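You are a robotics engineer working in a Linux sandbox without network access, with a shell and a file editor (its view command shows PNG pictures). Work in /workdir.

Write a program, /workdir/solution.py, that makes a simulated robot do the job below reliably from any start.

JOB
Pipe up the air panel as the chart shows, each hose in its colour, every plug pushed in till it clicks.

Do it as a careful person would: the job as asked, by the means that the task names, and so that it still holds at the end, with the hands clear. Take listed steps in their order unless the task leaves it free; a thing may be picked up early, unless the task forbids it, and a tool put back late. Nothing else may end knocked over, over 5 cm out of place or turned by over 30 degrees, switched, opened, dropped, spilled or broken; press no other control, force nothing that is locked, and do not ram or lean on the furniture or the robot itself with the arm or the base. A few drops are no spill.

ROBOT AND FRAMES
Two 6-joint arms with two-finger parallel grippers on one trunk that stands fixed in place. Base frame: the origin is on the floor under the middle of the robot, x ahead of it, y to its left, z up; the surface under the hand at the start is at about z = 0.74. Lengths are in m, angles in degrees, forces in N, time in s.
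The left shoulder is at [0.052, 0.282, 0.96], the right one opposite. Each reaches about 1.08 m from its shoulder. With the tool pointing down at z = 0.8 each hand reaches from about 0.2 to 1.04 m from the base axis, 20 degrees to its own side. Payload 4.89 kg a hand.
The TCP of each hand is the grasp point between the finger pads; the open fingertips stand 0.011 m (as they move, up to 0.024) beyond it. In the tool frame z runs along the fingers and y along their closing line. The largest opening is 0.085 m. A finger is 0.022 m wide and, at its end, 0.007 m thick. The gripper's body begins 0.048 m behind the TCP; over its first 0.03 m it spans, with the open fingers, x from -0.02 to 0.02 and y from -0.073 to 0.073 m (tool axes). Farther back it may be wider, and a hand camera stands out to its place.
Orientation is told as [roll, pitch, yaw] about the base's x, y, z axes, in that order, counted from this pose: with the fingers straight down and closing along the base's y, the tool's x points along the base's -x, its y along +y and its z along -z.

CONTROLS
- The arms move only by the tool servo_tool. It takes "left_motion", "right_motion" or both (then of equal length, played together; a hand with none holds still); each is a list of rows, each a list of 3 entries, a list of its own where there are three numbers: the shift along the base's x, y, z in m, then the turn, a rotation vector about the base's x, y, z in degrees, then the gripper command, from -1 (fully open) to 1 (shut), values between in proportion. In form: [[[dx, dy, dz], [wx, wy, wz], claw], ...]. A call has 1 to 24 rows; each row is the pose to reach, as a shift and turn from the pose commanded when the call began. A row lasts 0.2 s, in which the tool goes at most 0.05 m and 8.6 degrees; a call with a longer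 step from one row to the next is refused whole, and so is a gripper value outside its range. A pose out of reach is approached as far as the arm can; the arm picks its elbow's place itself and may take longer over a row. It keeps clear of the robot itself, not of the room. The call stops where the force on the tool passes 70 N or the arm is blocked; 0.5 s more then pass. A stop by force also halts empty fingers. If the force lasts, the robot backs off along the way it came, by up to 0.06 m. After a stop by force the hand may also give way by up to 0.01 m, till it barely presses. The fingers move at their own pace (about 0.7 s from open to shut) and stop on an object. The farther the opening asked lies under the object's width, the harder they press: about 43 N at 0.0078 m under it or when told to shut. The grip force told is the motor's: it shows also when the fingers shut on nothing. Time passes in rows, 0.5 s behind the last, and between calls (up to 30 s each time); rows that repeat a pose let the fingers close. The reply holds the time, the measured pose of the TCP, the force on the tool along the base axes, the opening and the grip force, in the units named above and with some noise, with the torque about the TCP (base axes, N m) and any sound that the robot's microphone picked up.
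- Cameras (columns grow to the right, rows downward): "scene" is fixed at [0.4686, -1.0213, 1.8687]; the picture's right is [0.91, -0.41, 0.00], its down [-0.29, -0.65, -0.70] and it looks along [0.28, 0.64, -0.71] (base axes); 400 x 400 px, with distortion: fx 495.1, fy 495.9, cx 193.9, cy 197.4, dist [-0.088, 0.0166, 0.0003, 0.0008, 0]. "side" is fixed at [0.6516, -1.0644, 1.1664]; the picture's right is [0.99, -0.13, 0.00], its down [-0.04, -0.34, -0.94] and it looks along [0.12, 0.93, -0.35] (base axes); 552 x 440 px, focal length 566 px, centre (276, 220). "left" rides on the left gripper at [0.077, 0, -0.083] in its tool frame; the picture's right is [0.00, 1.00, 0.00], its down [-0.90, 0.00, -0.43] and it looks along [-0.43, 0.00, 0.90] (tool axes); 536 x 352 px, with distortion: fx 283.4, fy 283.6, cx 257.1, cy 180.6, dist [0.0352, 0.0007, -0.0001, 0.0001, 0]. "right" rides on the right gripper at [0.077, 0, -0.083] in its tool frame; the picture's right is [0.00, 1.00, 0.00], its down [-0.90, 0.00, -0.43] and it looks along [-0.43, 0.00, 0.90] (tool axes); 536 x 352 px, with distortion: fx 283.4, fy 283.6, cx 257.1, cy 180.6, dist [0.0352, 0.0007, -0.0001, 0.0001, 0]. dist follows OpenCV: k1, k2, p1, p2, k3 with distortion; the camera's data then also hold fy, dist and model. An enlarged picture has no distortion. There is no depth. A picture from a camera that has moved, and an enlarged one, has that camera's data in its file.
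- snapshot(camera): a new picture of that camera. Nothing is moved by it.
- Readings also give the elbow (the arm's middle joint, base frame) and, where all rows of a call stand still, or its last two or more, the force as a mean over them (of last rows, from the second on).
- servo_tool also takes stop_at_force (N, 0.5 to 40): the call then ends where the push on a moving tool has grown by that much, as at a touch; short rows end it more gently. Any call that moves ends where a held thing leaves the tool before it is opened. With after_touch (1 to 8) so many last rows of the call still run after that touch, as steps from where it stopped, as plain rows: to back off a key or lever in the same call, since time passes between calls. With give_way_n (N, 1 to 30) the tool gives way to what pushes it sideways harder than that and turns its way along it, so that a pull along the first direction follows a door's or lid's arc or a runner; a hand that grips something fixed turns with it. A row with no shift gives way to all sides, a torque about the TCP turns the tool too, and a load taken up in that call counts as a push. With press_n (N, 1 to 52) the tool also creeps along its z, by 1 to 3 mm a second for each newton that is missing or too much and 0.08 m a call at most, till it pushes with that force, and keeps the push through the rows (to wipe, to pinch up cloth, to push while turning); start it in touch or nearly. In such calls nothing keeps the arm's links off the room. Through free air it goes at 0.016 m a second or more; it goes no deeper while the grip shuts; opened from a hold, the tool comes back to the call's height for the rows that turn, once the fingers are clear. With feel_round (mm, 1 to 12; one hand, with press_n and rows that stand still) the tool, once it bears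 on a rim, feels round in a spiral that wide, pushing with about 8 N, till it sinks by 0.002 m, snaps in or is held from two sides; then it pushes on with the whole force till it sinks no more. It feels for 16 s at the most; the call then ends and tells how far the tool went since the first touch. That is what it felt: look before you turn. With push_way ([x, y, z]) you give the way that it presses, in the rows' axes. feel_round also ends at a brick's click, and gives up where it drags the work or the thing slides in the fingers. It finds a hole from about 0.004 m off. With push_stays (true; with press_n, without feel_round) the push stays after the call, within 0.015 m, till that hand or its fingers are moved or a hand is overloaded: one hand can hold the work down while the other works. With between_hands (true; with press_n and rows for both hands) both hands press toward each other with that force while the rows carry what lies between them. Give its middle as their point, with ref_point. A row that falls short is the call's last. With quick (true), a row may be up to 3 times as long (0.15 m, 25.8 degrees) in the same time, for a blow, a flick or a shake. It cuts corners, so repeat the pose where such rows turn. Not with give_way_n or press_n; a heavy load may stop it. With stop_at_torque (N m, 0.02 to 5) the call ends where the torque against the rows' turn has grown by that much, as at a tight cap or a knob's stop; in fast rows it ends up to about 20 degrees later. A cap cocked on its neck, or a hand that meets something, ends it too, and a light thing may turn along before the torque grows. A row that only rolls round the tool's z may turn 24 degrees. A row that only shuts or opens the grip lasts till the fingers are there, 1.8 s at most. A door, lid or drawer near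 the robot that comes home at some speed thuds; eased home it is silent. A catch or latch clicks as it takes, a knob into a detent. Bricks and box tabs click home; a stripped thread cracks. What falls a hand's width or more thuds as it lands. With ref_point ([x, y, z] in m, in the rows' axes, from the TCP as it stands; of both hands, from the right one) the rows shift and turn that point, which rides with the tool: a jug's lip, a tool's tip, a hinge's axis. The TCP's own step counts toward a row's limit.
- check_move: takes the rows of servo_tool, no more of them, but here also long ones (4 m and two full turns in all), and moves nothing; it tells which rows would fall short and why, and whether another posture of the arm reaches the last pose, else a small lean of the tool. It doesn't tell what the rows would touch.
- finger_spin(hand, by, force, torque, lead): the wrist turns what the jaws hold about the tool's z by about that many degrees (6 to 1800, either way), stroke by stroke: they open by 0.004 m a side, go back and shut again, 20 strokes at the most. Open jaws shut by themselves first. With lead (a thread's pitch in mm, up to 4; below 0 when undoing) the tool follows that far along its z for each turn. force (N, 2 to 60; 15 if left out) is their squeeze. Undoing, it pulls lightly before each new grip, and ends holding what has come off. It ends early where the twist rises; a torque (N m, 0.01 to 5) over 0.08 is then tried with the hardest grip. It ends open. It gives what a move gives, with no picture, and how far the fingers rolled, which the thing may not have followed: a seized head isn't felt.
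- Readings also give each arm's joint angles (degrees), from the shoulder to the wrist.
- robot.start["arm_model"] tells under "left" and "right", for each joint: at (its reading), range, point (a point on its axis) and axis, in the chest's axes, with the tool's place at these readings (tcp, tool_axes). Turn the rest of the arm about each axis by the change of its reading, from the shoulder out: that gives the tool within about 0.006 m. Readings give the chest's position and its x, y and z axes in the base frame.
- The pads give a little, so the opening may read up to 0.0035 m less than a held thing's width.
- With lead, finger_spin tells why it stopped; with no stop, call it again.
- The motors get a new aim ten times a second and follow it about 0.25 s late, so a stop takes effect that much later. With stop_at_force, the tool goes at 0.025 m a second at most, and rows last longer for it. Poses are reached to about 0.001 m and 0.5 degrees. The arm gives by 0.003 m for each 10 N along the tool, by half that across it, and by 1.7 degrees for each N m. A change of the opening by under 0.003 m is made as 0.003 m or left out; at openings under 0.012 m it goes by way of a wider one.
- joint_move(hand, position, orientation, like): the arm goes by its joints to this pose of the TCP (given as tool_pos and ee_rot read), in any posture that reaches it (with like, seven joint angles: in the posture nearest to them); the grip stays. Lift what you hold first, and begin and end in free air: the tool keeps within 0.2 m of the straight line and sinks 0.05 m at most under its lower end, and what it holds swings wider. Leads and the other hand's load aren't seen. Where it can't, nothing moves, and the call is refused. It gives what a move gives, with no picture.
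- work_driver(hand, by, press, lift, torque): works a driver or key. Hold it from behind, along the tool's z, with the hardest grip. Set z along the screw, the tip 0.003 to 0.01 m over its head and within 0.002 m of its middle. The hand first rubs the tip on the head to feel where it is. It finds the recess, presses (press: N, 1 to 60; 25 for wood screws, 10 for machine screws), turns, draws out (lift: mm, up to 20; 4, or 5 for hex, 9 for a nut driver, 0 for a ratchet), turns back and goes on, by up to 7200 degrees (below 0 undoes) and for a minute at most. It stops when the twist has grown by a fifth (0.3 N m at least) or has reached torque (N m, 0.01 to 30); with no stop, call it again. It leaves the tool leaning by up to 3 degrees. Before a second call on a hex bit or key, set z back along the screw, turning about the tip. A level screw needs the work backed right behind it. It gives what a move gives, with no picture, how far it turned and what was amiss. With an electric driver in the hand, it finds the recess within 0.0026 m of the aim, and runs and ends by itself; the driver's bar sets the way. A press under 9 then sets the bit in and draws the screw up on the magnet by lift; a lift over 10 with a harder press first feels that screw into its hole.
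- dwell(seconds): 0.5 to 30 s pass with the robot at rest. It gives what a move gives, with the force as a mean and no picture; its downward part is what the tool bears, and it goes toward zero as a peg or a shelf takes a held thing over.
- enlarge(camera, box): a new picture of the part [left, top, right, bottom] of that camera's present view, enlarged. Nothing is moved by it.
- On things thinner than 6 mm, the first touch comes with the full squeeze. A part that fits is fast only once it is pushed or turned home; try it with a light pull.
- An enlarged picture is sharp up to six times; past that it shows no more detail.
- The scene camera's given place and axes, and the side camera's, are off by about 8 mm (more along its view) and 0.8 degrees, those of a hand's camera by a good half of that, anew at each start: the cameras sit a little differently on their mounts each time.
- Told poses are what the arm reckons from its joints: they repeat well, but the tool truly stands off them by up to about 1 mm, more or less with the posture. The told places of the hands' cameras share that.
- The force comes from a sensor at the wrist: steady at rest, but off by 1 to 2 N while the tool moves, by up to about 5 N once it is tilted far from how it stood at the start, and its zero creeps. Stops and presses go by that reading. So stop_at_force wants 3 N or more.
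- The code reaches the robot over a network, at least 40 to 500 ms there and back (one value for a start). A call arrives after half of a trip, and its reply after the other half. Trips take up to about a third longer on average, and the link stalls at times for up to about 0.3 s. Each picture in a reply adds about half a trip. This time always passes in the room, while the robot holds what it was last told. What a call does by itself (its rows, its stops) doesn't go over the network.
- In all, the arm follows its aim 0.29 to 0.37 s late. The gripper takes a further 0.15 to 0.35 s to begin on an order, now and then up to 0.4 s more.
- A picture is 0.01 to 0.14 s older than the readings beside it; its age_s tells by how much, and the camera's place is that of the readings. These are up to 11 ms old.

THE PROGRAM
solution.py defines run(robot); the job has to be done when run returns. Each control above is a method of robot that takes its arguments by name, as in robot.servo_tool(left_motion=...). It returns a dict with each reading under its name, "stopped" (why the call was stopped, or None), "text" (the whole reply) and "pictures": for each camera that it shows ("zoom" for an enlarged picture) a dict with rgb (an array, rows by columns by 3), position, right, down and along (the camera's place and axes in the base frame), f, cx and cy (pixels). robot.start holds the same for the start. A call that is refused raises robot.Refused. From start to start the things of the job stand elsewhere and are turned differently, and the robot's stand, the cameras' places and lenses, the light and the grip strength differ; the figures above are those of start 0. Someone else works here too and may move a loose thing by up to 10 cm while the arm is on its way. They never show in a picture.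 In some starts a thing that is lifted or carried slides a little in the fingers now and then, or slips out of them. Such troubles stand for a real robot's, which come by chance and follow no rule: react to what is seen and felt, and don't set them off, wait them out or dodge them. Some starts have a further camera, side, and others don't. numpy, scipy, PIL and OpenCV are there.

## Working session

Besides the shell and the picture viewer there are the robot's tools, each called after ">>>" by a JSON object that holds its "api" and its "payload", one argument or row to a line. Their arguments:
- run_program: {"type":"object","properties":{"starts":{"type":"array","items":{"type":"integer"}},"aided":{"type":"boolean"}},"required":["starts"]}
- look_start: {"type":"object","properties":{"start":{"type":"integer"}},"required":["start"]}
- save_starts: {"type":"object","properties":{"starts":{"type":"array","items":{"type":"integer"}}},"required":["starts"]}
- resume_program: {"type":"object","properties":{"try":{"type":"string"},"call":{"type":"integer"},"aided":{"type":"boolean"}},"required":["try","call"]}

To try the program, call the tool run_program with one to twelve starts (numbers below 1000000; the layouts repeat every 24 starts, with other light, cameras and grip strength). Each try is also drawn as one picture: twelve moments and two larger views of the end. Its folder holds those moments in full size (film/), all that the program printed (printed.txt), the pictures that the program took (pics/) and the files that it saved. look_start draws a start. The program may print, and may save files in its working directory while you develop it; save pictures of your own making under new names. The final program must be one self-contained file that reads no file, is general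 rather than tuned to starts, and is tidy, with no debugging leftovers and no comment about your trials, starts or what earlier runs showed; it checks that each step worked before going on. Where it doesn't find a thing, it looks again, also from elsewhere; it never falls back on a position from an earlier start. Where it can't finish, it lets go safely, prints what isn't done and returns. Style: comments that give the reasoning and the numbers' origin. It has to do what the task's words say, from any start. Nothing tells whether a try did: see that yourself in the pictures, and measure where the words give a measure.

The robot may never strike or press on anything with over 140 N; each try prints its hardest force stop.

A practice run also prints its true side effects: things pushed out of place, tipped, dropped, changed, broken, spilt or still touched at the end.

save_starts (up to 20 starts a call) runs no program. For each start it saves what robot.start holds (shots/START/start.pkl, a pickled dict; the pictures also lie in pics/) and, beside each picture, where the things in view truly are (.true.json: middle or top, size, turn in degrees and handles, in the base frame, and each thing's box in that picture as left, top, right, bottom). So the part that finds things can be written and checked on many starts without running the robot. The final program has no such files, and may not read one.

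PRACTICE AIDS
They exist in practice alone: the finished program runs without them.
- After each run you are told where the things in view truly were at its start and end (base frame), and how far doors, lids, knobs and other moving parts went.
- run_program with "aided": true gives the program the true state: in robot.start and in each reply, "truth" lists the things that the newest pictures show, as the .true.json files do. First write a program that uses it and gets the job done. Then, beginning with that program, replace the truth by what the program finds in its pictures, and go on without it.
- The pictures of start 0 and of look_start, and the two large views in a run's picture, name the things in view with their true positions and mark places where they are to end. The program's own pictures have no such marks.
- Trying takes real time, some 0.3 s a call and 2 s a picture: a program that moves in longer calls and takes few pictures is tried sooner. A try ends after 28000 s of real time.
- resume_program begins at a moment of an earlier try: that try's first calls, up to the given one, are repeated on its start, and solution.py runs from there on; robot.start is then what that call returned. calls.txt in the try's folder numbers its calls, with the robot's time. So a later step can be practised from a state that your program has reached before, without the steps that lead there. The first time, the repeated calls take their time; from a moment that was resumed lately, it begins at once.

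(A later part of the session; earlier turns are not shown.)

>>> {"api": "run_program", "payload": {
  "starts": [481,482,485,486,487,490,496,497,498,501,502,503]
}}

```text
start 481: the program ran to its end; ended at 757 s after 365 calls; force stops 0; side effects: none; picture: runs/041_start481/film.png
truly, at the start (base frame, m): blue air hose middle [0.899, 0.158, 0.743]; blue plug middle [0.908, -0.009, 0.746], turned -169.0 degrees; blue plug middle [0.891, 0.326, 0.746], turned -168.0 degrees; green air hose middle [0.956, 0.168, 0.743]; green plug middle [0.958, 0.0, 0.746], turned -172.0 degrees; green plug middle [0.955, 0.336, 0.746], turned -173.0 degrees; orange air hose middle [0.978, 0.114, 0.743]; orange plug middle [0.982, -0.054, 0.746], turned -169.0 degrees; orange plug middle [0.975, 0.281, 0.746], turned -170.0 degrees; blue air hose middle [0.921, -0.319, 0.744]; blue plug middle [0.879, -0.156, 0.747], turned -79.0 degrees; blue plug middle [0.948, -0.484, 0.746], turned -173.0 degrees; green air hose middle [0.969, -0.25, 0.743]; green plug middle [0.941, -0.085, 0.746], turned -170.0 degrees; green plug middle [0.995, -0.416, 0.746], turned -170.0 degrees; orange air hose middle [0.885, -0.334, 0.743]
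truly, at the end (base frame, m): blue air hose middle [0.746, 0.036, 0.862]; blue plug middle [0.715, -0.027, 0.8], turned 150.0 degrees; blue plug middle [0.715, 0.057, 0.8], turned 0.0 degrees; green air hose middle [0.772, 0.033, 0.858]; green plug middle [0.82, 0.035, 0.8], turned 89.0 degrees; green plug middle [0.715, 0.1, 0.8], turned 3.0 degrees; orange air hose middle [0.787, 0.15, 0.886]; orange plug middle [0.82, 0.17, 0.8], turned 30.0 degrees; orange plug middle [0.715, 0.143, 0.8], turned 26.0 degrees; blue air hose middle [0.731, -0.148, 0.859]; blue plug middle [0.715, -0.073, 0.8], turned 39.0 degrees; blue plug middle [0.715, -0.157, 0.8], turned 180.0 degrees; green air hose middle [0.785, -0.146, 0.872]; green plug middle [0.82, -0.135, 0.8], turned 148.0 degrees; green plug middle [0.715, -0.2, 0.8], turned 179.0 degrees; orange air hose middle [0.783, -0.223, 0.886]
All plugs clicked and were seen to be home.

start 482: the program ran to its end; ended at 800 s after 360 calls; force stops 0; side effects: none; picture: runs/041_start482/film.png
truly, at the start (base frame, m): blue air hose middle [0.89, 0.107, 0.743]; blue plug middle [0.906, -0.061, 0.746], turned -166.0 degrees; blue plug middle [0.874, 0.274, 0.746], turned -166.0 degrees; green air hose middle [0.852, 0.192, 0.743]; green plug middle [0.88, 0.026, 0.746], turned -163.0 degrees; green plug middle [0.824, 0.357, 0.746], turned -164.0 degrees; orange air hose middle [0.943, 0.161, 0.743]; orange plug middle [0.922, -0.006, 0.746], turned -178.0 degrees; orange plug middle [0.964, 0.328, 0.746], turned -178.0 degrees; blue air hose middle [0.878, -0.356, 0.743]; blue plug middle [0.889, -0.188, 0.746], turned -175.0 degrees; blue plug middle [0.866, -0.523, 0.746], turned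 -175.0 degrees; green air hose middle [0.93, -0.336, 0.743]; green plug middle [0.931, -0.168, 0.746], turned -169.0 degrees; green plug middle [0.929, -0.504, 0.746], turned -170.0 degrees; orange air hose middle [0.846, -0.237, 0.743]
truly, at the end (base frame, m): blue air hose middle [0.679, -0.021, 0.824]; blue plug middle [0.665, -0.027, 0.8], turned 149.0 degrees; blue plug middle [0.665, 0.057, 0.8], turned -1.0 degrees; green air hose middle [0.727, 0.044, 0.879]; green plug middle [0.77, 0.035, 0.8], turned 31.0 degrees; green plug middle [0.665, 0.1, 0.8], turned -1.0 degrees; orange air hose middle [0.738, 0.136, 0.88]; orange plug middle [0.665, 0.143, 0.8], turned 179.0 degrees; orange plug middle [0.77, 0.17, 0.8], turned -150.0 degrees; blue air hose middle [0.687, -0.144, 0.856]; blue plug middle [0.665, -0.073, 0.8], turned 38.0 degrees; blue plug middle [0.665, -0.157, 0.8], turned -178.0 degrees; green air hose middle [0.731, -0.16, 0.871]; green plug middle [0.77, -0.135, 0.8], turned 153.0 degrees; green plug middle [0.665, -0.2, 0.8], turned 179.0 degrees; orange air hose middle [0.731, -0.218, 0.884]
All plugs clicked and were seen to be home.

start 485: the program ran to its end; ended at 922 s after 382 calls; force stops 0; side effects: none; picture: runs/041_start485/film.png
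truly, at the start (base frame, m): blue air hose middle [0.892, 0.187, 0.743]; blue plug middle [0.895, 0.019, 0.746], turned -171.0 degrees; blue plug middle [0.889, 0.355, 0.746], turned -170.0 degrees; green air hose middle [0.926, 0.294, 0.743]; green plug middle [0.943, 0.127, 0.746], turned -167.0 degrees; green plug middle [0.909, 0.461, 0.746], turned -168.0 degrees; orange air hose middle [0.979, 0.242, 0.743]; orange plug middle [0.966, 0.074, 0.746], turned -175.0 degrees; orange plug middle [0.991, 0.409, 0.746], turned -175.0 degrees; blue air hose middle [1.001, -0.167, 0.745]; blue plug middle [0.982, -0.001, 0.746], turned -174.0 degrees; blue plug middle [1.039, -0.33, 0.746], turned 12.0 degrees; green air hose middle [1.006, -0.256, 0.745]; green plug middle [0.953, -0.1, 0.747], turned -60.0 degrees; green plug middle [1.031, -0.421, 0.746], turned -168.0 degrees; orange air hose middle [0.901, -0.295, 0.743]
truly, at the end (base frame, m): blue air hose middle [0.736, 0.095, 0.854]; blue plug middle [0.715, 0.023, 0.8], turned 150.0 degrees; blue plug middle [0.715, 0.107, 0.8], turned 2.0 degrees; green air hose middle [0.776, 0.108, 0.867]; green plug middle [0.82, 0.085, 0.8], turned 45.0 degrees; green plug middle [0.715, 0.15, 0.8], turned 0.0 degrees; orange air hose middle [0.787, 0.198, 0.885]; orange plug middle [0.82, 0.22, 0.8], turned 31.0 degrees; orange plug middle [0.715, 0.193, 0.8], turned 0.0 degrees; blue air hose middle [0.744, -0.087, 0.861]; blue plug middle [0.715, -0.107, 0.8], turned -50.0 degrees; blue plug middle [0.715, -0.023, 0.8], turned -80.0 degrees; green air hose middle [0.781, -0.099, 0.878]; green plug middle [0.82, -0.085, 0.8], turned -33.0 degrees; green plug middle [0.715, -0.15, 0.8], turned 1.0 degrees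; orange air hose middle [0.784, -0.173, 0.886]
green hose A-OUT: the right arm was stopped: stopped in row 5 (right hand): the held thing left the tool; the commanded pose is now the measured one
orange hose B-IN: the left arm was stopped: stopped in row 7 (left hand): the held thing left the tool; the commanded pose is now the measured one
All plugs clicked and were seen to be home.

start 486: the program ran to its end; ended at 845 s after 426 calls; force stops 0; side effects: none; picture: runs/041_start486/film.png
truly, at the start (base frame, m): blue air hose middle [0.902, 0.108, 0.743]; blue plug middle [0.912, -0.06, 0.746], turned -168.0 degrees; blue plug middle [0.892, 0.276, 0.746], turned -168.0 degrees; green air hose middle [0.937, 0.098, 0.743]; green plug middle [0.944, -0.07, 0.746], turned -170.0 degrees; green plug middle [0.929, 0.266, 0.746], turned -171.0 degrees; orange air hose middle [0.958, 0.213, 0.743]; orange plug middle [0.983, 0.047, 0.746], turned -162.0 degrees; orange plug middle [0.933, 0.379, 0.746], turned -162.0 degrees; blue air hose middle [0.934, -0.393, 0.743]; blue plug middle [0.93, -0.226, 0.746], turned -170.0 degrees; blue plug middle [0.938, -0.561, 0.746], turned -169.0 degrees; green air hose middle [1.03, -0.301, 0.743]; green plug middle [1.007, -0.134, 0.746], turned -175.0 degrees; green plug middle [1.054, -0.467, 0.746], turned -176.0 degrees; orange air hose middle [0.892, -0.312, 0.743]
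truly, at the end (base frame, m): blue air hose middle [0.734, -0.004, 0.858]; blue plug middle [0.715, -0.077, 0.8], turned 150.0 degrees; blue plug middle [0.715, 0.007, 0.8], turned 1.0 degrees; green air hose middle [0.777, -0.015, 0.859]; green plug middle [0.82, -0.015, 0.8], turned 60.0 degrees; green plug middle [0.715, 0.05, 0.8], turned 32.0 degrees; orange air hose middle [0.792, 0.089, 0.879]; orange plug middle [0.82, 0.12, 0.8], turned 62.0 degrees; orange plug middle [0.715, 0.093, 0.8], turned 0.0 degrees; blue air hose middle [0.738, -0.197, 0.856]; blue plug middle [0.715, -0.123, 0.8], turned 10.0 degrees; blue plug middle [0.715, -0.207, 0.8], turned -166.0 degrees; green air hose middle [0.783, -0.195, 0.864]; green plug middle [0.715, -0.25, 0.8], turned 0.0 degrees; green plug middle [0.82, -0.185, 0.8], turned -30.0 degrees; orange air hose middle [0.783, -0.273, 0.886]
blue hose P-AIR: the right arm was stopped: stopped in row 4 (right hand): the held thing left the tool; the commanded pose is now the measured one
orange hose B-IN: the right arm was stopped: stopped in row 5 (right hand): the held thing left the tool; the commanded pose is now the measured one
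green hose A-OUT: the fingers shut to 0 mm, which is no plug
green hose A-OUT: the plug can't be reached
All plugs clicked and were seen to be home.

start 487: the program ran to its end; ended at 3252 s after 1516 calls; force stops 0; side effects: none; picture: runs/041_start487/film.png
truly, at the start (base frame, m): blue air hose middle [0.975, 0.181, 0.743]; blue plug middle [0.952, 0.018, 0.746], turned -168.0 degrees; blue plug middle [1.042, 0.334, 0.746], turned 156.0 degrees; green air hose middle [0.969, 0.264, 0.744]; green plug middle [1.007, 0.101, 0.746], turned -150.0 degrees; green plug middle [0.933, 0.427, 0.746], turned -167.0 degrees; orange air hose middle [1.048, 0.197, 0.743]; orange plug middle [1.013, 0.033, 0.746], turned 165.0 degrees; orange plug middle [1.083, 0.361, 0.746], turned 165.0 degrees; blue air hose middle [0.92, -0.302, 0.743]; blue plug middle [0.927, -0.134, 0.746], turned -174.0 degrees; blue plug middle [0.912, -0.47, 0.746], turned -174.0 degrees; green air hose middle [1.033, -0.187, 0.743]; green plug middle [1.002, -0.022, 0.746], turned -157.0 degrees; green plug middle [1.064, -0.352, 0.746], turned -159.0 degrees; orange air hose middle [0.906, -0.218, 0.743]
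truly, at the end (base frame, m): blue air hose middle [0.736, 0.094, 0.863]; blue plug middle [0.715, 0.107, 0.8], turned -166.0 degrees; blue plug middle [0.715, 0.023, 0.8], turned -49.0 degrees; green air hose middle [0.785, 0.103, 0.871]; green plug middle [0.82, 0.085, 0.8], turned 30.0 degrees; green plug middle [0.715, 0.15, 0.8], turned 12.0 degrees; orange air hose middle [0.788, 0.2, 0.885]; orange plug middle [0.82, 0.22, 0.8], turned 30.0 degrees; orange plug middle [0.715, 0.193, 0.8], turned 10.0 degrees; blue air hose middle [0.727, -0.101, 0.838]; blue plug middle [0.715, -0.023, 0.8], turned 32.0 degrees; blue plug middle [0.715, -0.107, 0.8], turned -179.0 degrees; green air hose middle [0.687, -0.1, 0.79]; green plug middle [0.625, -0.089, 0.683], turned -25.0 degrees; green plug middle [0.792, -0.163, 0.762], turned 7.0 degrees; orange air hose middle [0.781, -0.158, 0.878]
e in
green hose A-OUT: the plug can't be reached
The green hose is hard to get at; raking it in
green hose A-OUT: there is no room to rake the hose in
green hose A-OUT: the plug is not where it was seen
The green hose is hard to get at; raking it in
green hose A-OUT: there is no room to rake the hose in
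green hose A-OUT: the plug is not where it was seen
The green hose is hard to get at; raking it in
green hose A-OUT: there is no room to rake the hose in
green hose A-OUT: the plug is not where it was seen
The green hose is hard to get at; raking it in
green hose A-OUT: there is no room to rake the hose in
green hose A-OUT: the plug can't be reached
The green hose is hard to get at; raking it in
green hose A-OUT: there is no room to rake the hose in
green hose A-OUT: the plug is not where it was seen
The green hose is hard to get at; raking it in
green hose A-OUT: there is no room to rake the hose in
green hose A-OUT: the plug is not where it was seen
The green hose is hard to get at; raking it in
green hose A-OUT: there is no room to rake the hose in
green hose A-OUT: the plug is not where it was seen
The green hose is hard to get at; raking it in
green hose A-OUT: there is no room to rake the hose in
green hose A-OUT: the plug can't be reached
The green hose is hard to get at; raking it in
green hose A-OUT: there is no room to rake the hose in
green hose A-OUT: the plug is not where it was seen
The green hose is hard to get at; raking it in
green hose A-OUT: there is no room to rake the hose in
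green hose A-OUT: the plug is not where it was seen
The green hose is hard to get at; raking it in
green hose A-OUT: there is no room to rake the hose in
green hose A-OUT: the plug can't be reached
The green hose is hard to get at; raking it in
green hose A-OUT: there is no room to rake the hose in
green hose A-OUT: the plug can't be reached
The green hose is hard to get at; raking it in
green hose A-OUT: there is no room to rake the hose in
green hose A-OUT: the plug is not where it was seen
The green hose is hard to get at; raking it in
green hose A-OUT: there is no room to rake the hose in
green hose A-OUT: the plug is not where it was seen
The green hose is hard to get at; raking it in
green hose A-OUT: there is no room to rake the hose in
green hose A-OUT: the plug is not where it was seen
The green hose is hard to get at; raking it in
green hose A-OUT: there is no room to rake the hose in
green hose A-OUT: the plug can't be reached
Not done: gate A, gate OUT

start 490: the program ran to its end; ended at 704 s after 358 calls; force stops 0; side effects: none; picture: runs/041_start490/film.png
truly, at the start (base frame, m): blue air hose middle [0.872, 0.184, 0.743]; blue plug middle [0.881, 0.016, 0.746], turned -169.0 degrees; blue plug middle [0.863, 0.351, 0.746], turned -168.0 degrees; green air hose middle [0.888, 0.252, 0.743]; green plug middle [0.893, 0.084, 0.746], turned -171.0 degrees; green plug middle [0.883, 0.42, 0.746], turned -172.0 degrees; orange air hose middle [0.969, 0.174, 0.743]; orange plug middle [0.94, 0.008, 0.746], turned 180.0 degrees; orange plug middle [0.999, 0.339, 0.746], turned 179.0 degrees; blue air hose middle [0.896, -0.207, 0.743]; blue plug middle [0.892, -0.039, 0.746], turned -170.0 degrees; blue plug middle [0.901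, -0.375, 0.746], turned -169.0 degrees; green air hose middle [0.922, -0.274, 0.743]; green plug middle [0.919, -0.106, 0.746], turned -167.0 degrees; green plug middle [0.925, -0.442, 0.746], turned -169.0 degrees; orange air hose middle [0.834, -0.23, 0.743]
truly, at the end (base frame, m): blue air hose middle [0.681, 0.096, 0.848]; blue plug middle [0.665, 0.107, 0.8], turned -180.0 degrees; blue plug middle [0.665, 0.023, 0.8], turned -60.0 degrees; green air hose middle [0.728, 0.104, 0.885]; green plug middle [0.77, 0.085, 0.8], turned 31.0 degrees; green plug middle [0.665, 0.15, 0.8], turned 0.0 degrees; orange air hose middle [0.737, 0.187, 0.882]; orange plug middle [0.665, 0.193, 0.8], turned 179.0 degrees; orange plug middle [0.77, 0.22, 0.8], turned -150.0 degrees; blue air hose middle [0.684, -0.096, 0.856]; blue plug middle [0.665, -0.107, 0.8], turned -1.0 degrees; blue plug middle [0.665, -0.023, 0.8], turned -133.0 degrees; green air hose middle [0.731, -0.107, 0.872]; green plug middle [0.77, -0.085, 0.802], turned 164.0 degrees; green plug middle [0.665, -0.15, 0.8], turned 180.0 degrees; orange air hose middle [0.733, -0.173, 0.886]
All plugs clicked and were seen to be home.

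start 496: the program ran to its end; ended at 907 s after 430 calls; force stops 0; side effects: none; picture: runs/041_start496/film.png
truly, at the start (base frame, m): blue air hose middle [0.835, 0.15, 0.743]; blue plug middle [0.848, -0.018, 0.746], turned -167.0 degrees; blue plug middle [0.822, 0.317, 0.746], turned -167.0 degrees; green air hose middle [0.95, 0.052, 0.743]; green plug middle [0.937, -0.116, 0.746], turned 174.0 degrees; green plug middle [0.957, 0.22, 0.746], turned 173.0 degrees; orange air hose middle [0.929, 0.178, 0.744]; orange plug middle [0.997, 0.025, 0.747], turned -63.0 degrees; orange plug middle [0.886, 0.34, 0.746], turned -168.0 degrees; blue air hose middle [0.867, -0.388, 0.743]; blue plug middle [0.872, -0.22, 0.746], turned -173.0 degrees; blue plug middle [0.863, -0.556, 0.746], turned -172.0 degrees; green air hose middle [0.921, -0.394, 0.744]; green plug middle [0.972, -0.235, 0.746], turned -110.0 degrees; green plug middle [0.914, -0.556, 0.746], turned -168.0 degrees; orange air hose middle [0.934, -0.296, 0.743]
truly, at the end (base frame, m): blue air hose middle [0.685, -0.012, 0.873]; blue plug middle [0.665, -0.077, 0.8], turned 154.0 degrees; blue plug middle [0.665, 0.007, 0.8], turned 1.0 degrees; green air hose middle [0.741, 0.014, 0.882]; green plug middle [0.665, 0.05, 0.8], turned 167.0 degrees; green plug middle [0.77, -0.015, 0.8], turned -150.0 degrees; orange air hose middle [0.738, 0.095, 0.884]; orange plug middle [0.77, 0.12, 0.8], turned 30.0 degrees; orange plug middle [0.665, 0.093, 0.8], turned 0.0 degrees; blue air hose middle [0.699, -0.182, 0.858]; blue plug middle [0.665, -0.123, 0.8], turned 37.0 degrees; blue plug middle [0.665, -0.207, 0.8], turned -153.0 degrees; green air hose middle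 [0.728, -0.196, 0.88]; green plug middle [0.77, -0.185, 0.8], turned 149.0 degrees; green plug middle [0.665, -0.25, 0.8], turned -180.0 degrees; orange air hose middle [0.732, -0.268, 0.884]
orange hose B-IN: the plug is not where it was seen
The orange hose's loose end can't be taken where it is; drawing it out
orange hose B-IN: the hose can't be taken anywhere
orange hose B-IN: the plug is not where it was seen
The orange hose's loose end can't be taken where it is; drawing it out
orange hose B-IN: the hose can't be taken anywhere
All plugs clicked and were seen to be home.

start 497: the program ran to its end; ended at 805 s after 359 calls; force stops 0; side effects: none; picture: runs/041_start497/film.png
truly, at the start (base frame, m): blue air hose middle [0.927, 0.063, 0.743]; blue plug middle [0.935, -0.104, 0.746], turned -169.0 degrees; blue plug middle [0.919, 0.231, 0.746], turned -169.0 degrees; green air hose middle [0.897, 0.152, 0.743]; green plug middle [0.886, -0.015, 0.746], turned -176.0 degrees; green plug middle [0.908, 0.32, 0.746], turned -177.0 degrees; orange air hose middle [0.953, 0.177, 0.743]; orange plug middle [0.945, 0.009, 0.746], turned -173.0 degrees; orange plug middle [0.961, 0.345, 0.746], turned -174.0 degrees; blue air hose middle [0.942, -0.256, 0.743]; blue plug middle [0.877, -0.101, 0.746], turned -148.0 degrees; blue plug middle [1.008, -0.41, 0.746], turned -149.0 degrees; green air hose middle [0.889, -0.429, 0.743]; green plug middle [0.926, -0.265, 0.746], turned 172.0 degrees; green plug middle [0.849, -0.592, 0.746], turned 169.0 degrees; orange air hose middle [0.93, -0.338, 0.744]
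truly, at the end (base frame, m): blue air hose middle [0.698, -0.06, 0.852]; blue plug middle [0.665, 0.007, 0.8], turned 151.0 degrees; blue plug middle [0.665, -0.077, 0.8], turned -31.0 degrees; green air hose middle [0.728, 0.0, 0.883]; green plug middle [0.77, -0.015, 0.8], turned 34.0 degrees; green plug middle [0.665, 0.05, 0.8], turned 0.0 degrees; orange air hose middle [0.74, 0.095, 0.882]; orange plug middle [0.77, 0.12, 0.8], turned 33.0 degrees; orange plug middle [0.665, 0.093, 0.8], turned 2.0 degrees; blue air hose middle [0.681, -0.2, 0.85]; blue plug middle [0.665, -0.123, 0.8], turned 10.0 degrees; blue plug middle [0.665, -0.207, 0.8], turned -179.0 degrees; green air hose middle [0.728, -0.199, 0.883]; green plug middle [0.77, -0.185, 0.8], turned 131.0 degrees; green plug middle [0.665, -0.25, 0.8], turned 180.0 degrees; orange air hose middle [0.734, -0.268, 0.882]
green hose A-OUT: the left arm was stopped: stopped in row 5 (left hand): the held thing left the tool; the commanded pose is now the measured one
All plugs clicked and were seen to be home.

start 498: the program ran to its end; ended at 731 s after 391 calls; force stops 0; side effects: none; picture: runs/041_start498/film.png
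truly, at the start (base frame, m): blue air hose middle [0.887, 0.05, 0.743]; blue plug middle [0.906, -0.117, 0.746], turned -161.0 degrees; blue plug middle [0.863, 0.216, 0.746], turned -154.0 degrees; green air hose middle [0.978, -0.031, 0.743]; green plug middle [1.028, -0.191, 0.746], turned -155.0 degrees; green plug middle [0.927, 0.129, 0.746], turned -156.0 degrees; orange air hose middle [0.997, 0.083, 0.743]; orange plug middle [1.025, -0.083, 0.746], turned -161.0 degrees; orange plug middle [0.969, 0.248, 0.746], turned -161.0 degrees; blue air hose middle [0.889, -0.447, 0.743]; blue plug middle [0.947, -0.292, 0.746], turned -179.0 degrees; blue plug middle [0.822, -0.6, 0.746], turned 170.0 degrees; green air hose middle [0.908, -0.388, 0.745]; green plug middle [0.951, -0.225, 0.746], turned 166.0 degrees; green plug middle [0.874, -0.552, 0.746], turned -12.0 degrees; orange air hose middle [0.991, -0.313, 0.743]
truly, at the end (base frame, m): blue air hose middle [0.733, -0.053, 0.86]; blue plug middle [0.715, -0.127, 0.8], turned 136.0 degrees; blue plug middle [0.715, -0.043, 0.8], turned 0.0 degrees; green air hose middle [0.776, -0.064, 0.865]; green plug middle [0.82, -0.065, 0.8], turned 45.0 degrees; green plug middle [0.715, 0.0, 0.8], turned 0.0 degrees; orange air hose middle [0.787, 0.043, 0.883]; orange plug middle [0.82, 0.07, 0.8], turned 47.0 degrees; orange plug middle [0.715, 0.043, 0.8], turned 0.0 degrees; blue air hose middle [0.735, -0.247, 0.859]; blue plug middle [0.715, -0.173, 0.8], turned 37.0 degrees; blue plug middle [0.715, -0.257, 0.8], turned -178.0 degrees; green air hose middle [0.784, -0.257, 0.869]; green plug middle [0.82, -0.235, 0.8], turned 26.0 degrees; green plug middle [0.715, -0.3, 0.8], turned -59.0 degrees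; orange air hose middle [0.785, -0.313, 0.878]
All plugs clicked and were seen to be home.

start 501: the program ran to its end; ended at 918 s after 381 calls; force stops 0; side effects: none; picture: runs/041_start501/film.png
truly, at the start (base frame, m): blue air hose middle [0.911, 0.129, 0.744]; blue plug middle [0.962, -0.03, 0.746], turned -135.0 degrees; blue plug middle [0.89, 0.295, 0.746], turned 174.0 degrees; green air hose middle [0.918, 0.064, 0.743]; green plug middle [0.903, -0.103, 0.746], turned 179.0 degrees; green plug middle [0.933, 0.231, 0.746], turned -178.0 degrees; orange air hose middle [1.029, 0.083, 0.743]; orange plug middle [0.999, -0.083, 0.746], turned 179.0 degrees; orange plug middle [1.059, 0.248, 0.746], turned 179.0 degrees; blue air hose middle [0.935, -0.324, 0.744]; blue plug middle [0.908, -0.159, 0.746], turned -162.0 degrees; blue plug middle [0.962, -0.49, 0.747], turned -80.0 degrees; green air hose middle [0.929, -0.471, 0.743]; green plug middle [0.976, -0.31, 0.746], turned -173.0 degrees; green plug middle [0.882, -0.633, 0.746], turned -179.0 degrees; orange air hose middle [0.883, -0.443, 0.743]
truly, at the end (base frame, m): blue air hose middle [0.729, -0.053, 0.849]; blue plug middle [0.715, -0.127, 0.8], turned 150.0 degrees; blue plug middle [0.715, -0.043, 0.8], turned 0.0 degrees; green air hose middle [0.781, -0.044, 0.885]; green plug middle [0.82, -0.065, 0.8], turned 30.0 degrees; green plug middle [0.715, 0.0, 0.8], turned 8.0 degrees; orange air hose middle [0.786, 0.059, 0.886]; orange plug middle [0.82, 0.07, 0.8], turned 60.0 degrees; orange plug middle [0.715, 0.043, 0.8], turned 31.0 degrees; blue air hose middle [0.736, -0.248, 0.854]; blue plug middle [0.715, -0.173, 0.8], turned 30.0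 degrees; blue plug middle [0.715, -0.257, 0.8], turned -178.0 degrees; green air hose middle [0.78, -0.254, 0.885]; green plug middle [0.82, -0.235, 0.8], turned 150.0 degrees; green plug middle [0.715, -0.3, 0.8], turned -180.0 degrees; orange air hose middle [0.785, -0.317, 0.881]
The orange hose is hard to get at; raking it in
All plugs clicked and were seen to be home.

start 502: the program ran to its end; ended at 796 s after 372 calls; force stops 0; side effects: none; picture: runs/041_start502/film.png
truly, at the start (base frame, m): blue air hose middle [0.905, 0.213, 0.743]; blue plug middle [0.911, 0.045, 0.746], turned -174.0 degrees; blue plug middle [0.899, 0.381, 0.746], turned -172.0 degrees; green air hose middle [0.932, 0.149, 0.743]; green plug middle [0.911, -0.018, 0.746], turned 175.0 degrees; green plug middle [0.954, 0.316, 0.746], turned 176.0 degrees; orange air hose middle [1.021, 0.195, 0.743]; orange plug middle [1.025, 0.027, 0.746], turned -169.0 degrees; orange plug middle [1.016, 0.363, 0.746], turned -169.0 degrees; blue air hose middle [0.894, -0.341, 0.743]; blue plug middle [0.926, -0.177, 0.746], turned 178.0 degrees; blue plug middle [0.862, -0.506, 0.746], turned 178.0 degrees; green air hose middle [1.0, -0.178, 0.743]; green plug middle [0.989, -0.01, 0.746], turned -162.0 degrees; green plug middle [1.011, -0.345, 0.746], turned -160.0 degrees; orange air hose middle [1.023, -0.25, 0.743]
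truly, at the end (base frame, m): blue air hose middle [0.733, 0.048, 0.851]; blue plug middle [0.715, -0.027, 0.8], turned 151.0 degrees; blue plug middle [0.715, 0.057, 0.8], turned 0.0 degrees; green air hose middle [0.779, 0.052, 0.884]; green plug middle [0.82, 0.035, 0.8], turned 33.0 degrees; green plug middle [0.715, 0.1, 0.8], turned 0.0 degrees; orange air hose middle [0.788, 0.143, 0.884]; orange plug middle [0.82, 0.17, 0.8], turned 30.0 degrees; orange plug middle [0.715, 0.143, 0.8], turned 0.0 degrees; blue air hose middle [0.733, -0.147, 0.86]; blue plug middle [0.715, -0.073, 0.8], turned 38.0 degrees; blue plug middle [0.715, -0.157, 0.8], turned 180.0 degrees; green air hose middle [0.783, -0.143, 0.868]; green plug middle [0.82, -0.135, 0.8], turned 149.0 degrees; green plug middle [0.715, -0.2, 0.8], turned 150.0 degrees; orange air hose middle [0.783, -0.212, 0.879]
All plugs clicked and were seen to be home.

start 503: the program ran to its end; ended at 789 s after 370 calls; force stops 0; side effects: none; picture: runs/041_start503/film.png
truly, at the start (base frame, m): blue air hose middle [0.956, 0.122, 0.743]; blue plug middle [0.988, -0.043, 0.746], turned -167.0 degrees; blue plug middle [0.932, 0.288, 0.75], turned 17.0 degrees; green air hose middle [0.919, 0.212, 0.743]; green plug middle [0.93, 0.045, 0.746], turned -170.0 degrees; green plug middle [0.91, 0.38, 0.747], turned -125.0 degrees; orange air hose middle [0.938, 0.281, 0.743]; orange plug middle [0.995, 0.123, 0.746], turned -155.0 degrees; orange plug middle [0.881, 0.439, 0.746], turned -158.0 degrees; blue air hose middle [0.96, -0.29, 0.743]; blue plug middle [0.95, -0.126, 0.746], turned -157.0 degrees; blue plug middle [0.943, -0.457, 0.746], turned 135.0 degrees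; green air hose middle [0.96, -0.352, 0.745]; green plug middle [0.884, -0.206, 0.747], turned -51.0 degrees; green plug middle [0.989, -0.515, 0.746], turned -170.0 degrees; orange air hose middle [0.93, -0.233, 0.743]
truly, at the end (base frame, m): blue air hose middle [0.746, 0.037, 0.864]; blue plug middle [0.715, -0.027, 0.8], turned 150.0 degrees; blue plug middle [0.715, 0.057, 0.8], turned 32.0 degrees; green air hose middle [0.776, 0.048, 0.883]; green plug middle [0.715, 0.1, 0.8], turned -180.0 degrees; green plug middle [0.82, 0.035, 0.8], turned -150.0 degrees; orange air hose middle [0.786, 0.151, 0.886]; orange plug middle [0.82, 0.17, 0.8], turned 17.0 degrees; orange plug middle [0.715, 0.143, 0.8], turned 0.0 degrees; blue air hose middle [0.732, -0.148, 0.86]; blue plug middle [0.715, -0.073, 0.8], turned 38.0 degrees; blue plug middle [0.715, -0.157, 0.8], turned -179.0 degrees; green air hose middle [0.781, -0.14, 0.87]; green plug middle [0.715, -0.2, 0.8], turned 5.0 degrees; green plug middle [0.82, -0.135, 0.8], turned -30.0 degrees; orange air hose middle [0.784, -0.226, 0.886]
orange hose B-IN: the right arm was stopped: stopped in row 5 (right hand): the held thing left the tool; the commanded pose is now the measured one
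All plugs clicked and were seen to be home.
```

```bash
cd /workdir && cp solution.py final_041.py && cp -r src src_041 && ls && cat runs/041_start487/printed.txt && echo ------- && cat runs/041_start490/printed.txt && echo ---- && cat runs/041_start496/printed.txt
```

```text
build.sh
chk.py
e.py
edit.py
ev.py
final_026.py
final_041.py
kv.py
lg.sh
lib0.py
mh.sh
mk.py
mont.py
off.py
pics
runs
sh.sh
shots
solution.py
src
src_024
src_026
src_041
start0
t1.py
t10.py
t11.py
t12.py
t13.py
t14.py
t15.py
t16.py
t17.py
t18.py
t19.py
t2.py
t20.py
t21.py
t22.py
t23.py
t24.py
t25.py
t26.py
t27.py
t28.py
t29.py
t3.py
t30.py
t31.py
t32.py
t33.py
t34.py
t35.py
t36.py
t4.py
t5.py
t6.py
t7.py
t8.py
t9.py
tmp
tr.py
truth.py
green hose A-OUT: the plug has slid so that it can't be pushed home
The green hose is hard to get at; raking it in
green hose A-OUT: there is no room to rake the hose in
green hose A-OUT: the plug can't be reached
The green hose is hard to get at; raking it in
green hose A-OUT: there is no room to rake the hose in
green hose A-OUT: the plug can't be reached
The green hose is hard to get at; raking it in
green hose A-OUT: there is no room to rake the hose in
green hose A-OUT: the plug can't be seen from close by
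The green hose is hard to get at; raking it in
green hose A-OUT: there is no room to rake the hose in
green hose A-OUT: the plug can't be seen from close by
The green hose is hard to get at; raking it in
green hose A-OUT: there is no room to rake the hose in
green hose A-OUT: the plug can't be reached
The green hose is hard to get at; raking it in
green hose A-OUT: there is no room to rake the hose in
green hose A-OUT: the plug can't be reached
The green hose is hard to get at; raking it in
green hose A-OUT: there is no room to rake the hose in
green hose A-OUT: the plug can't be reached
The orange hose is hard to get at; raking it in
The green hose is hard to get at; raking it in
green hose A-OUT: there is no room to rake the hose in
green hose A-OUT: the plug is not where it was seen
The green hose is hard to get at; raking it in
green hose A-OUT: there is no room to rake the hose in
green hose A-OUT: the plug is not where it was seen
The green hose is hard to get at; raking it in
green hose A-OUT: there is no room to rake the hose in
green hose A-OUT: the plug can't be reached
The green hose is hard to get at; raking it in
green hose A-OUT: there is no room to rake the hose in
green hose A-OUT: the plug can't be reached
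The green hose is hard to get at; raking it in
green hose A-OUT: there is no room to rake the hose in
green hose A-OUT: the plug can't be reached
The green hose is hard to get at; raking it in
green hose A-OUT: there is no room to rake the hose in
green hose A-OUT: the plug is not where it was seen
The green hose is hard to get at; raking it in
green hose A-OUT: there is no room to rake the hose in
green hose A-OUT: the plug is not where it was seen
The green hose is hard to get at; raking it in
green hose A-OUT: there is no room to rake the hose in
green hose A-OUT: the plug can't be reached
The green hose is hard to get at; raking it in
green hose A-OUT: there is no room to rake the hose in
green hose A-OUT: the plug is not where it was seen
The green hose is hard to get at; raking it in
green hose A-OUT: there is no room to rake the hose in
green hose A-OUT: the plug is not where it was seen
The green hose is hard to get at; raking it in
green hose A-OUT: there is no room to rake the hose in
green hose A-OUT: the plug is not where it was seen
The green hose is hard to get at; raking it in
green hose A-OUT: there is no room to rake the hose in
green hose A-OUT: the plug can't be reached
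The green hose is hard to get at; raking it in
green hose A-OUT: there is no room to rake the hose in
green hose A-OUT: the plug is not where it was seen
The green hose is hard to get at; raking it in
green hose A-OUT: there is no room to rake the hose in
green hose A-OUT: the plug is not where it was seen
The green hose is hard to get at; raking it in
green hose A-OUT: there is no room to rake the hose in
green hose A-OUT: the plug is not where it was seen
The green hose is hard to get at; raking it in
green hose A-OUT: there is no room to rake the hose in
green hose A-OUT: the plug can't be reached
The green hose is hard to get at; raking it in
green hose A-OUT: there is no room to rake the hose in
green hose A-OUT: the plug is not where it was seen
The green hose is hard to get at; raking it in
green hose A-OUT: there is no room to rake the hose in
green hose A-OUT: the plug is not where it was seen
The green hose is hard to get at; raking it in
green hose A-OUT: there is no room to rake the hose in
green hose A-OUT: the plug can't be reached
The green hose is hard to get at; raking it in
green hose A-OUT: there is no room to rake the hose in
green hose A-OUT: the plug can't be reached
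The green hose is hard to get at; raking it in
green hose A-OUT: there is no room to rake the hose in
green hose A-OUT: the plug is not where it was seen
The green hose is hard to get at; raking it in
green hose A-OUT: there is no room to rake the hose in
green hose A-OUT: the plug is not where it was seen
The green hose is hard to get at; raking it in
green hose A-OUT: there is no room to rake the hose in
green hose A-OUT: the plug is not where it was seen
The green hose is hard to get at; raking it in
green hose A-OUT: there is no room to rake the hose in
green hose A-OUT: the plug can't be reached
Not done: gate A, gate OUT
-------
All plugs clicked and were seen to be home.
----
orange hose B-IN: the plug is not where it was seen
The orange hose's loose end can't be taken where it is; drawing it out
orange hose B-IN: the hose can't be taken anywhere
orange hose B-IN: the plug is not where it was seen
The orange hose's loose end can't be taken where it is; drawing it out
orange hose B-IN: the hose can't be taken anywhere
All plugs clicked and were seen to be home.
```

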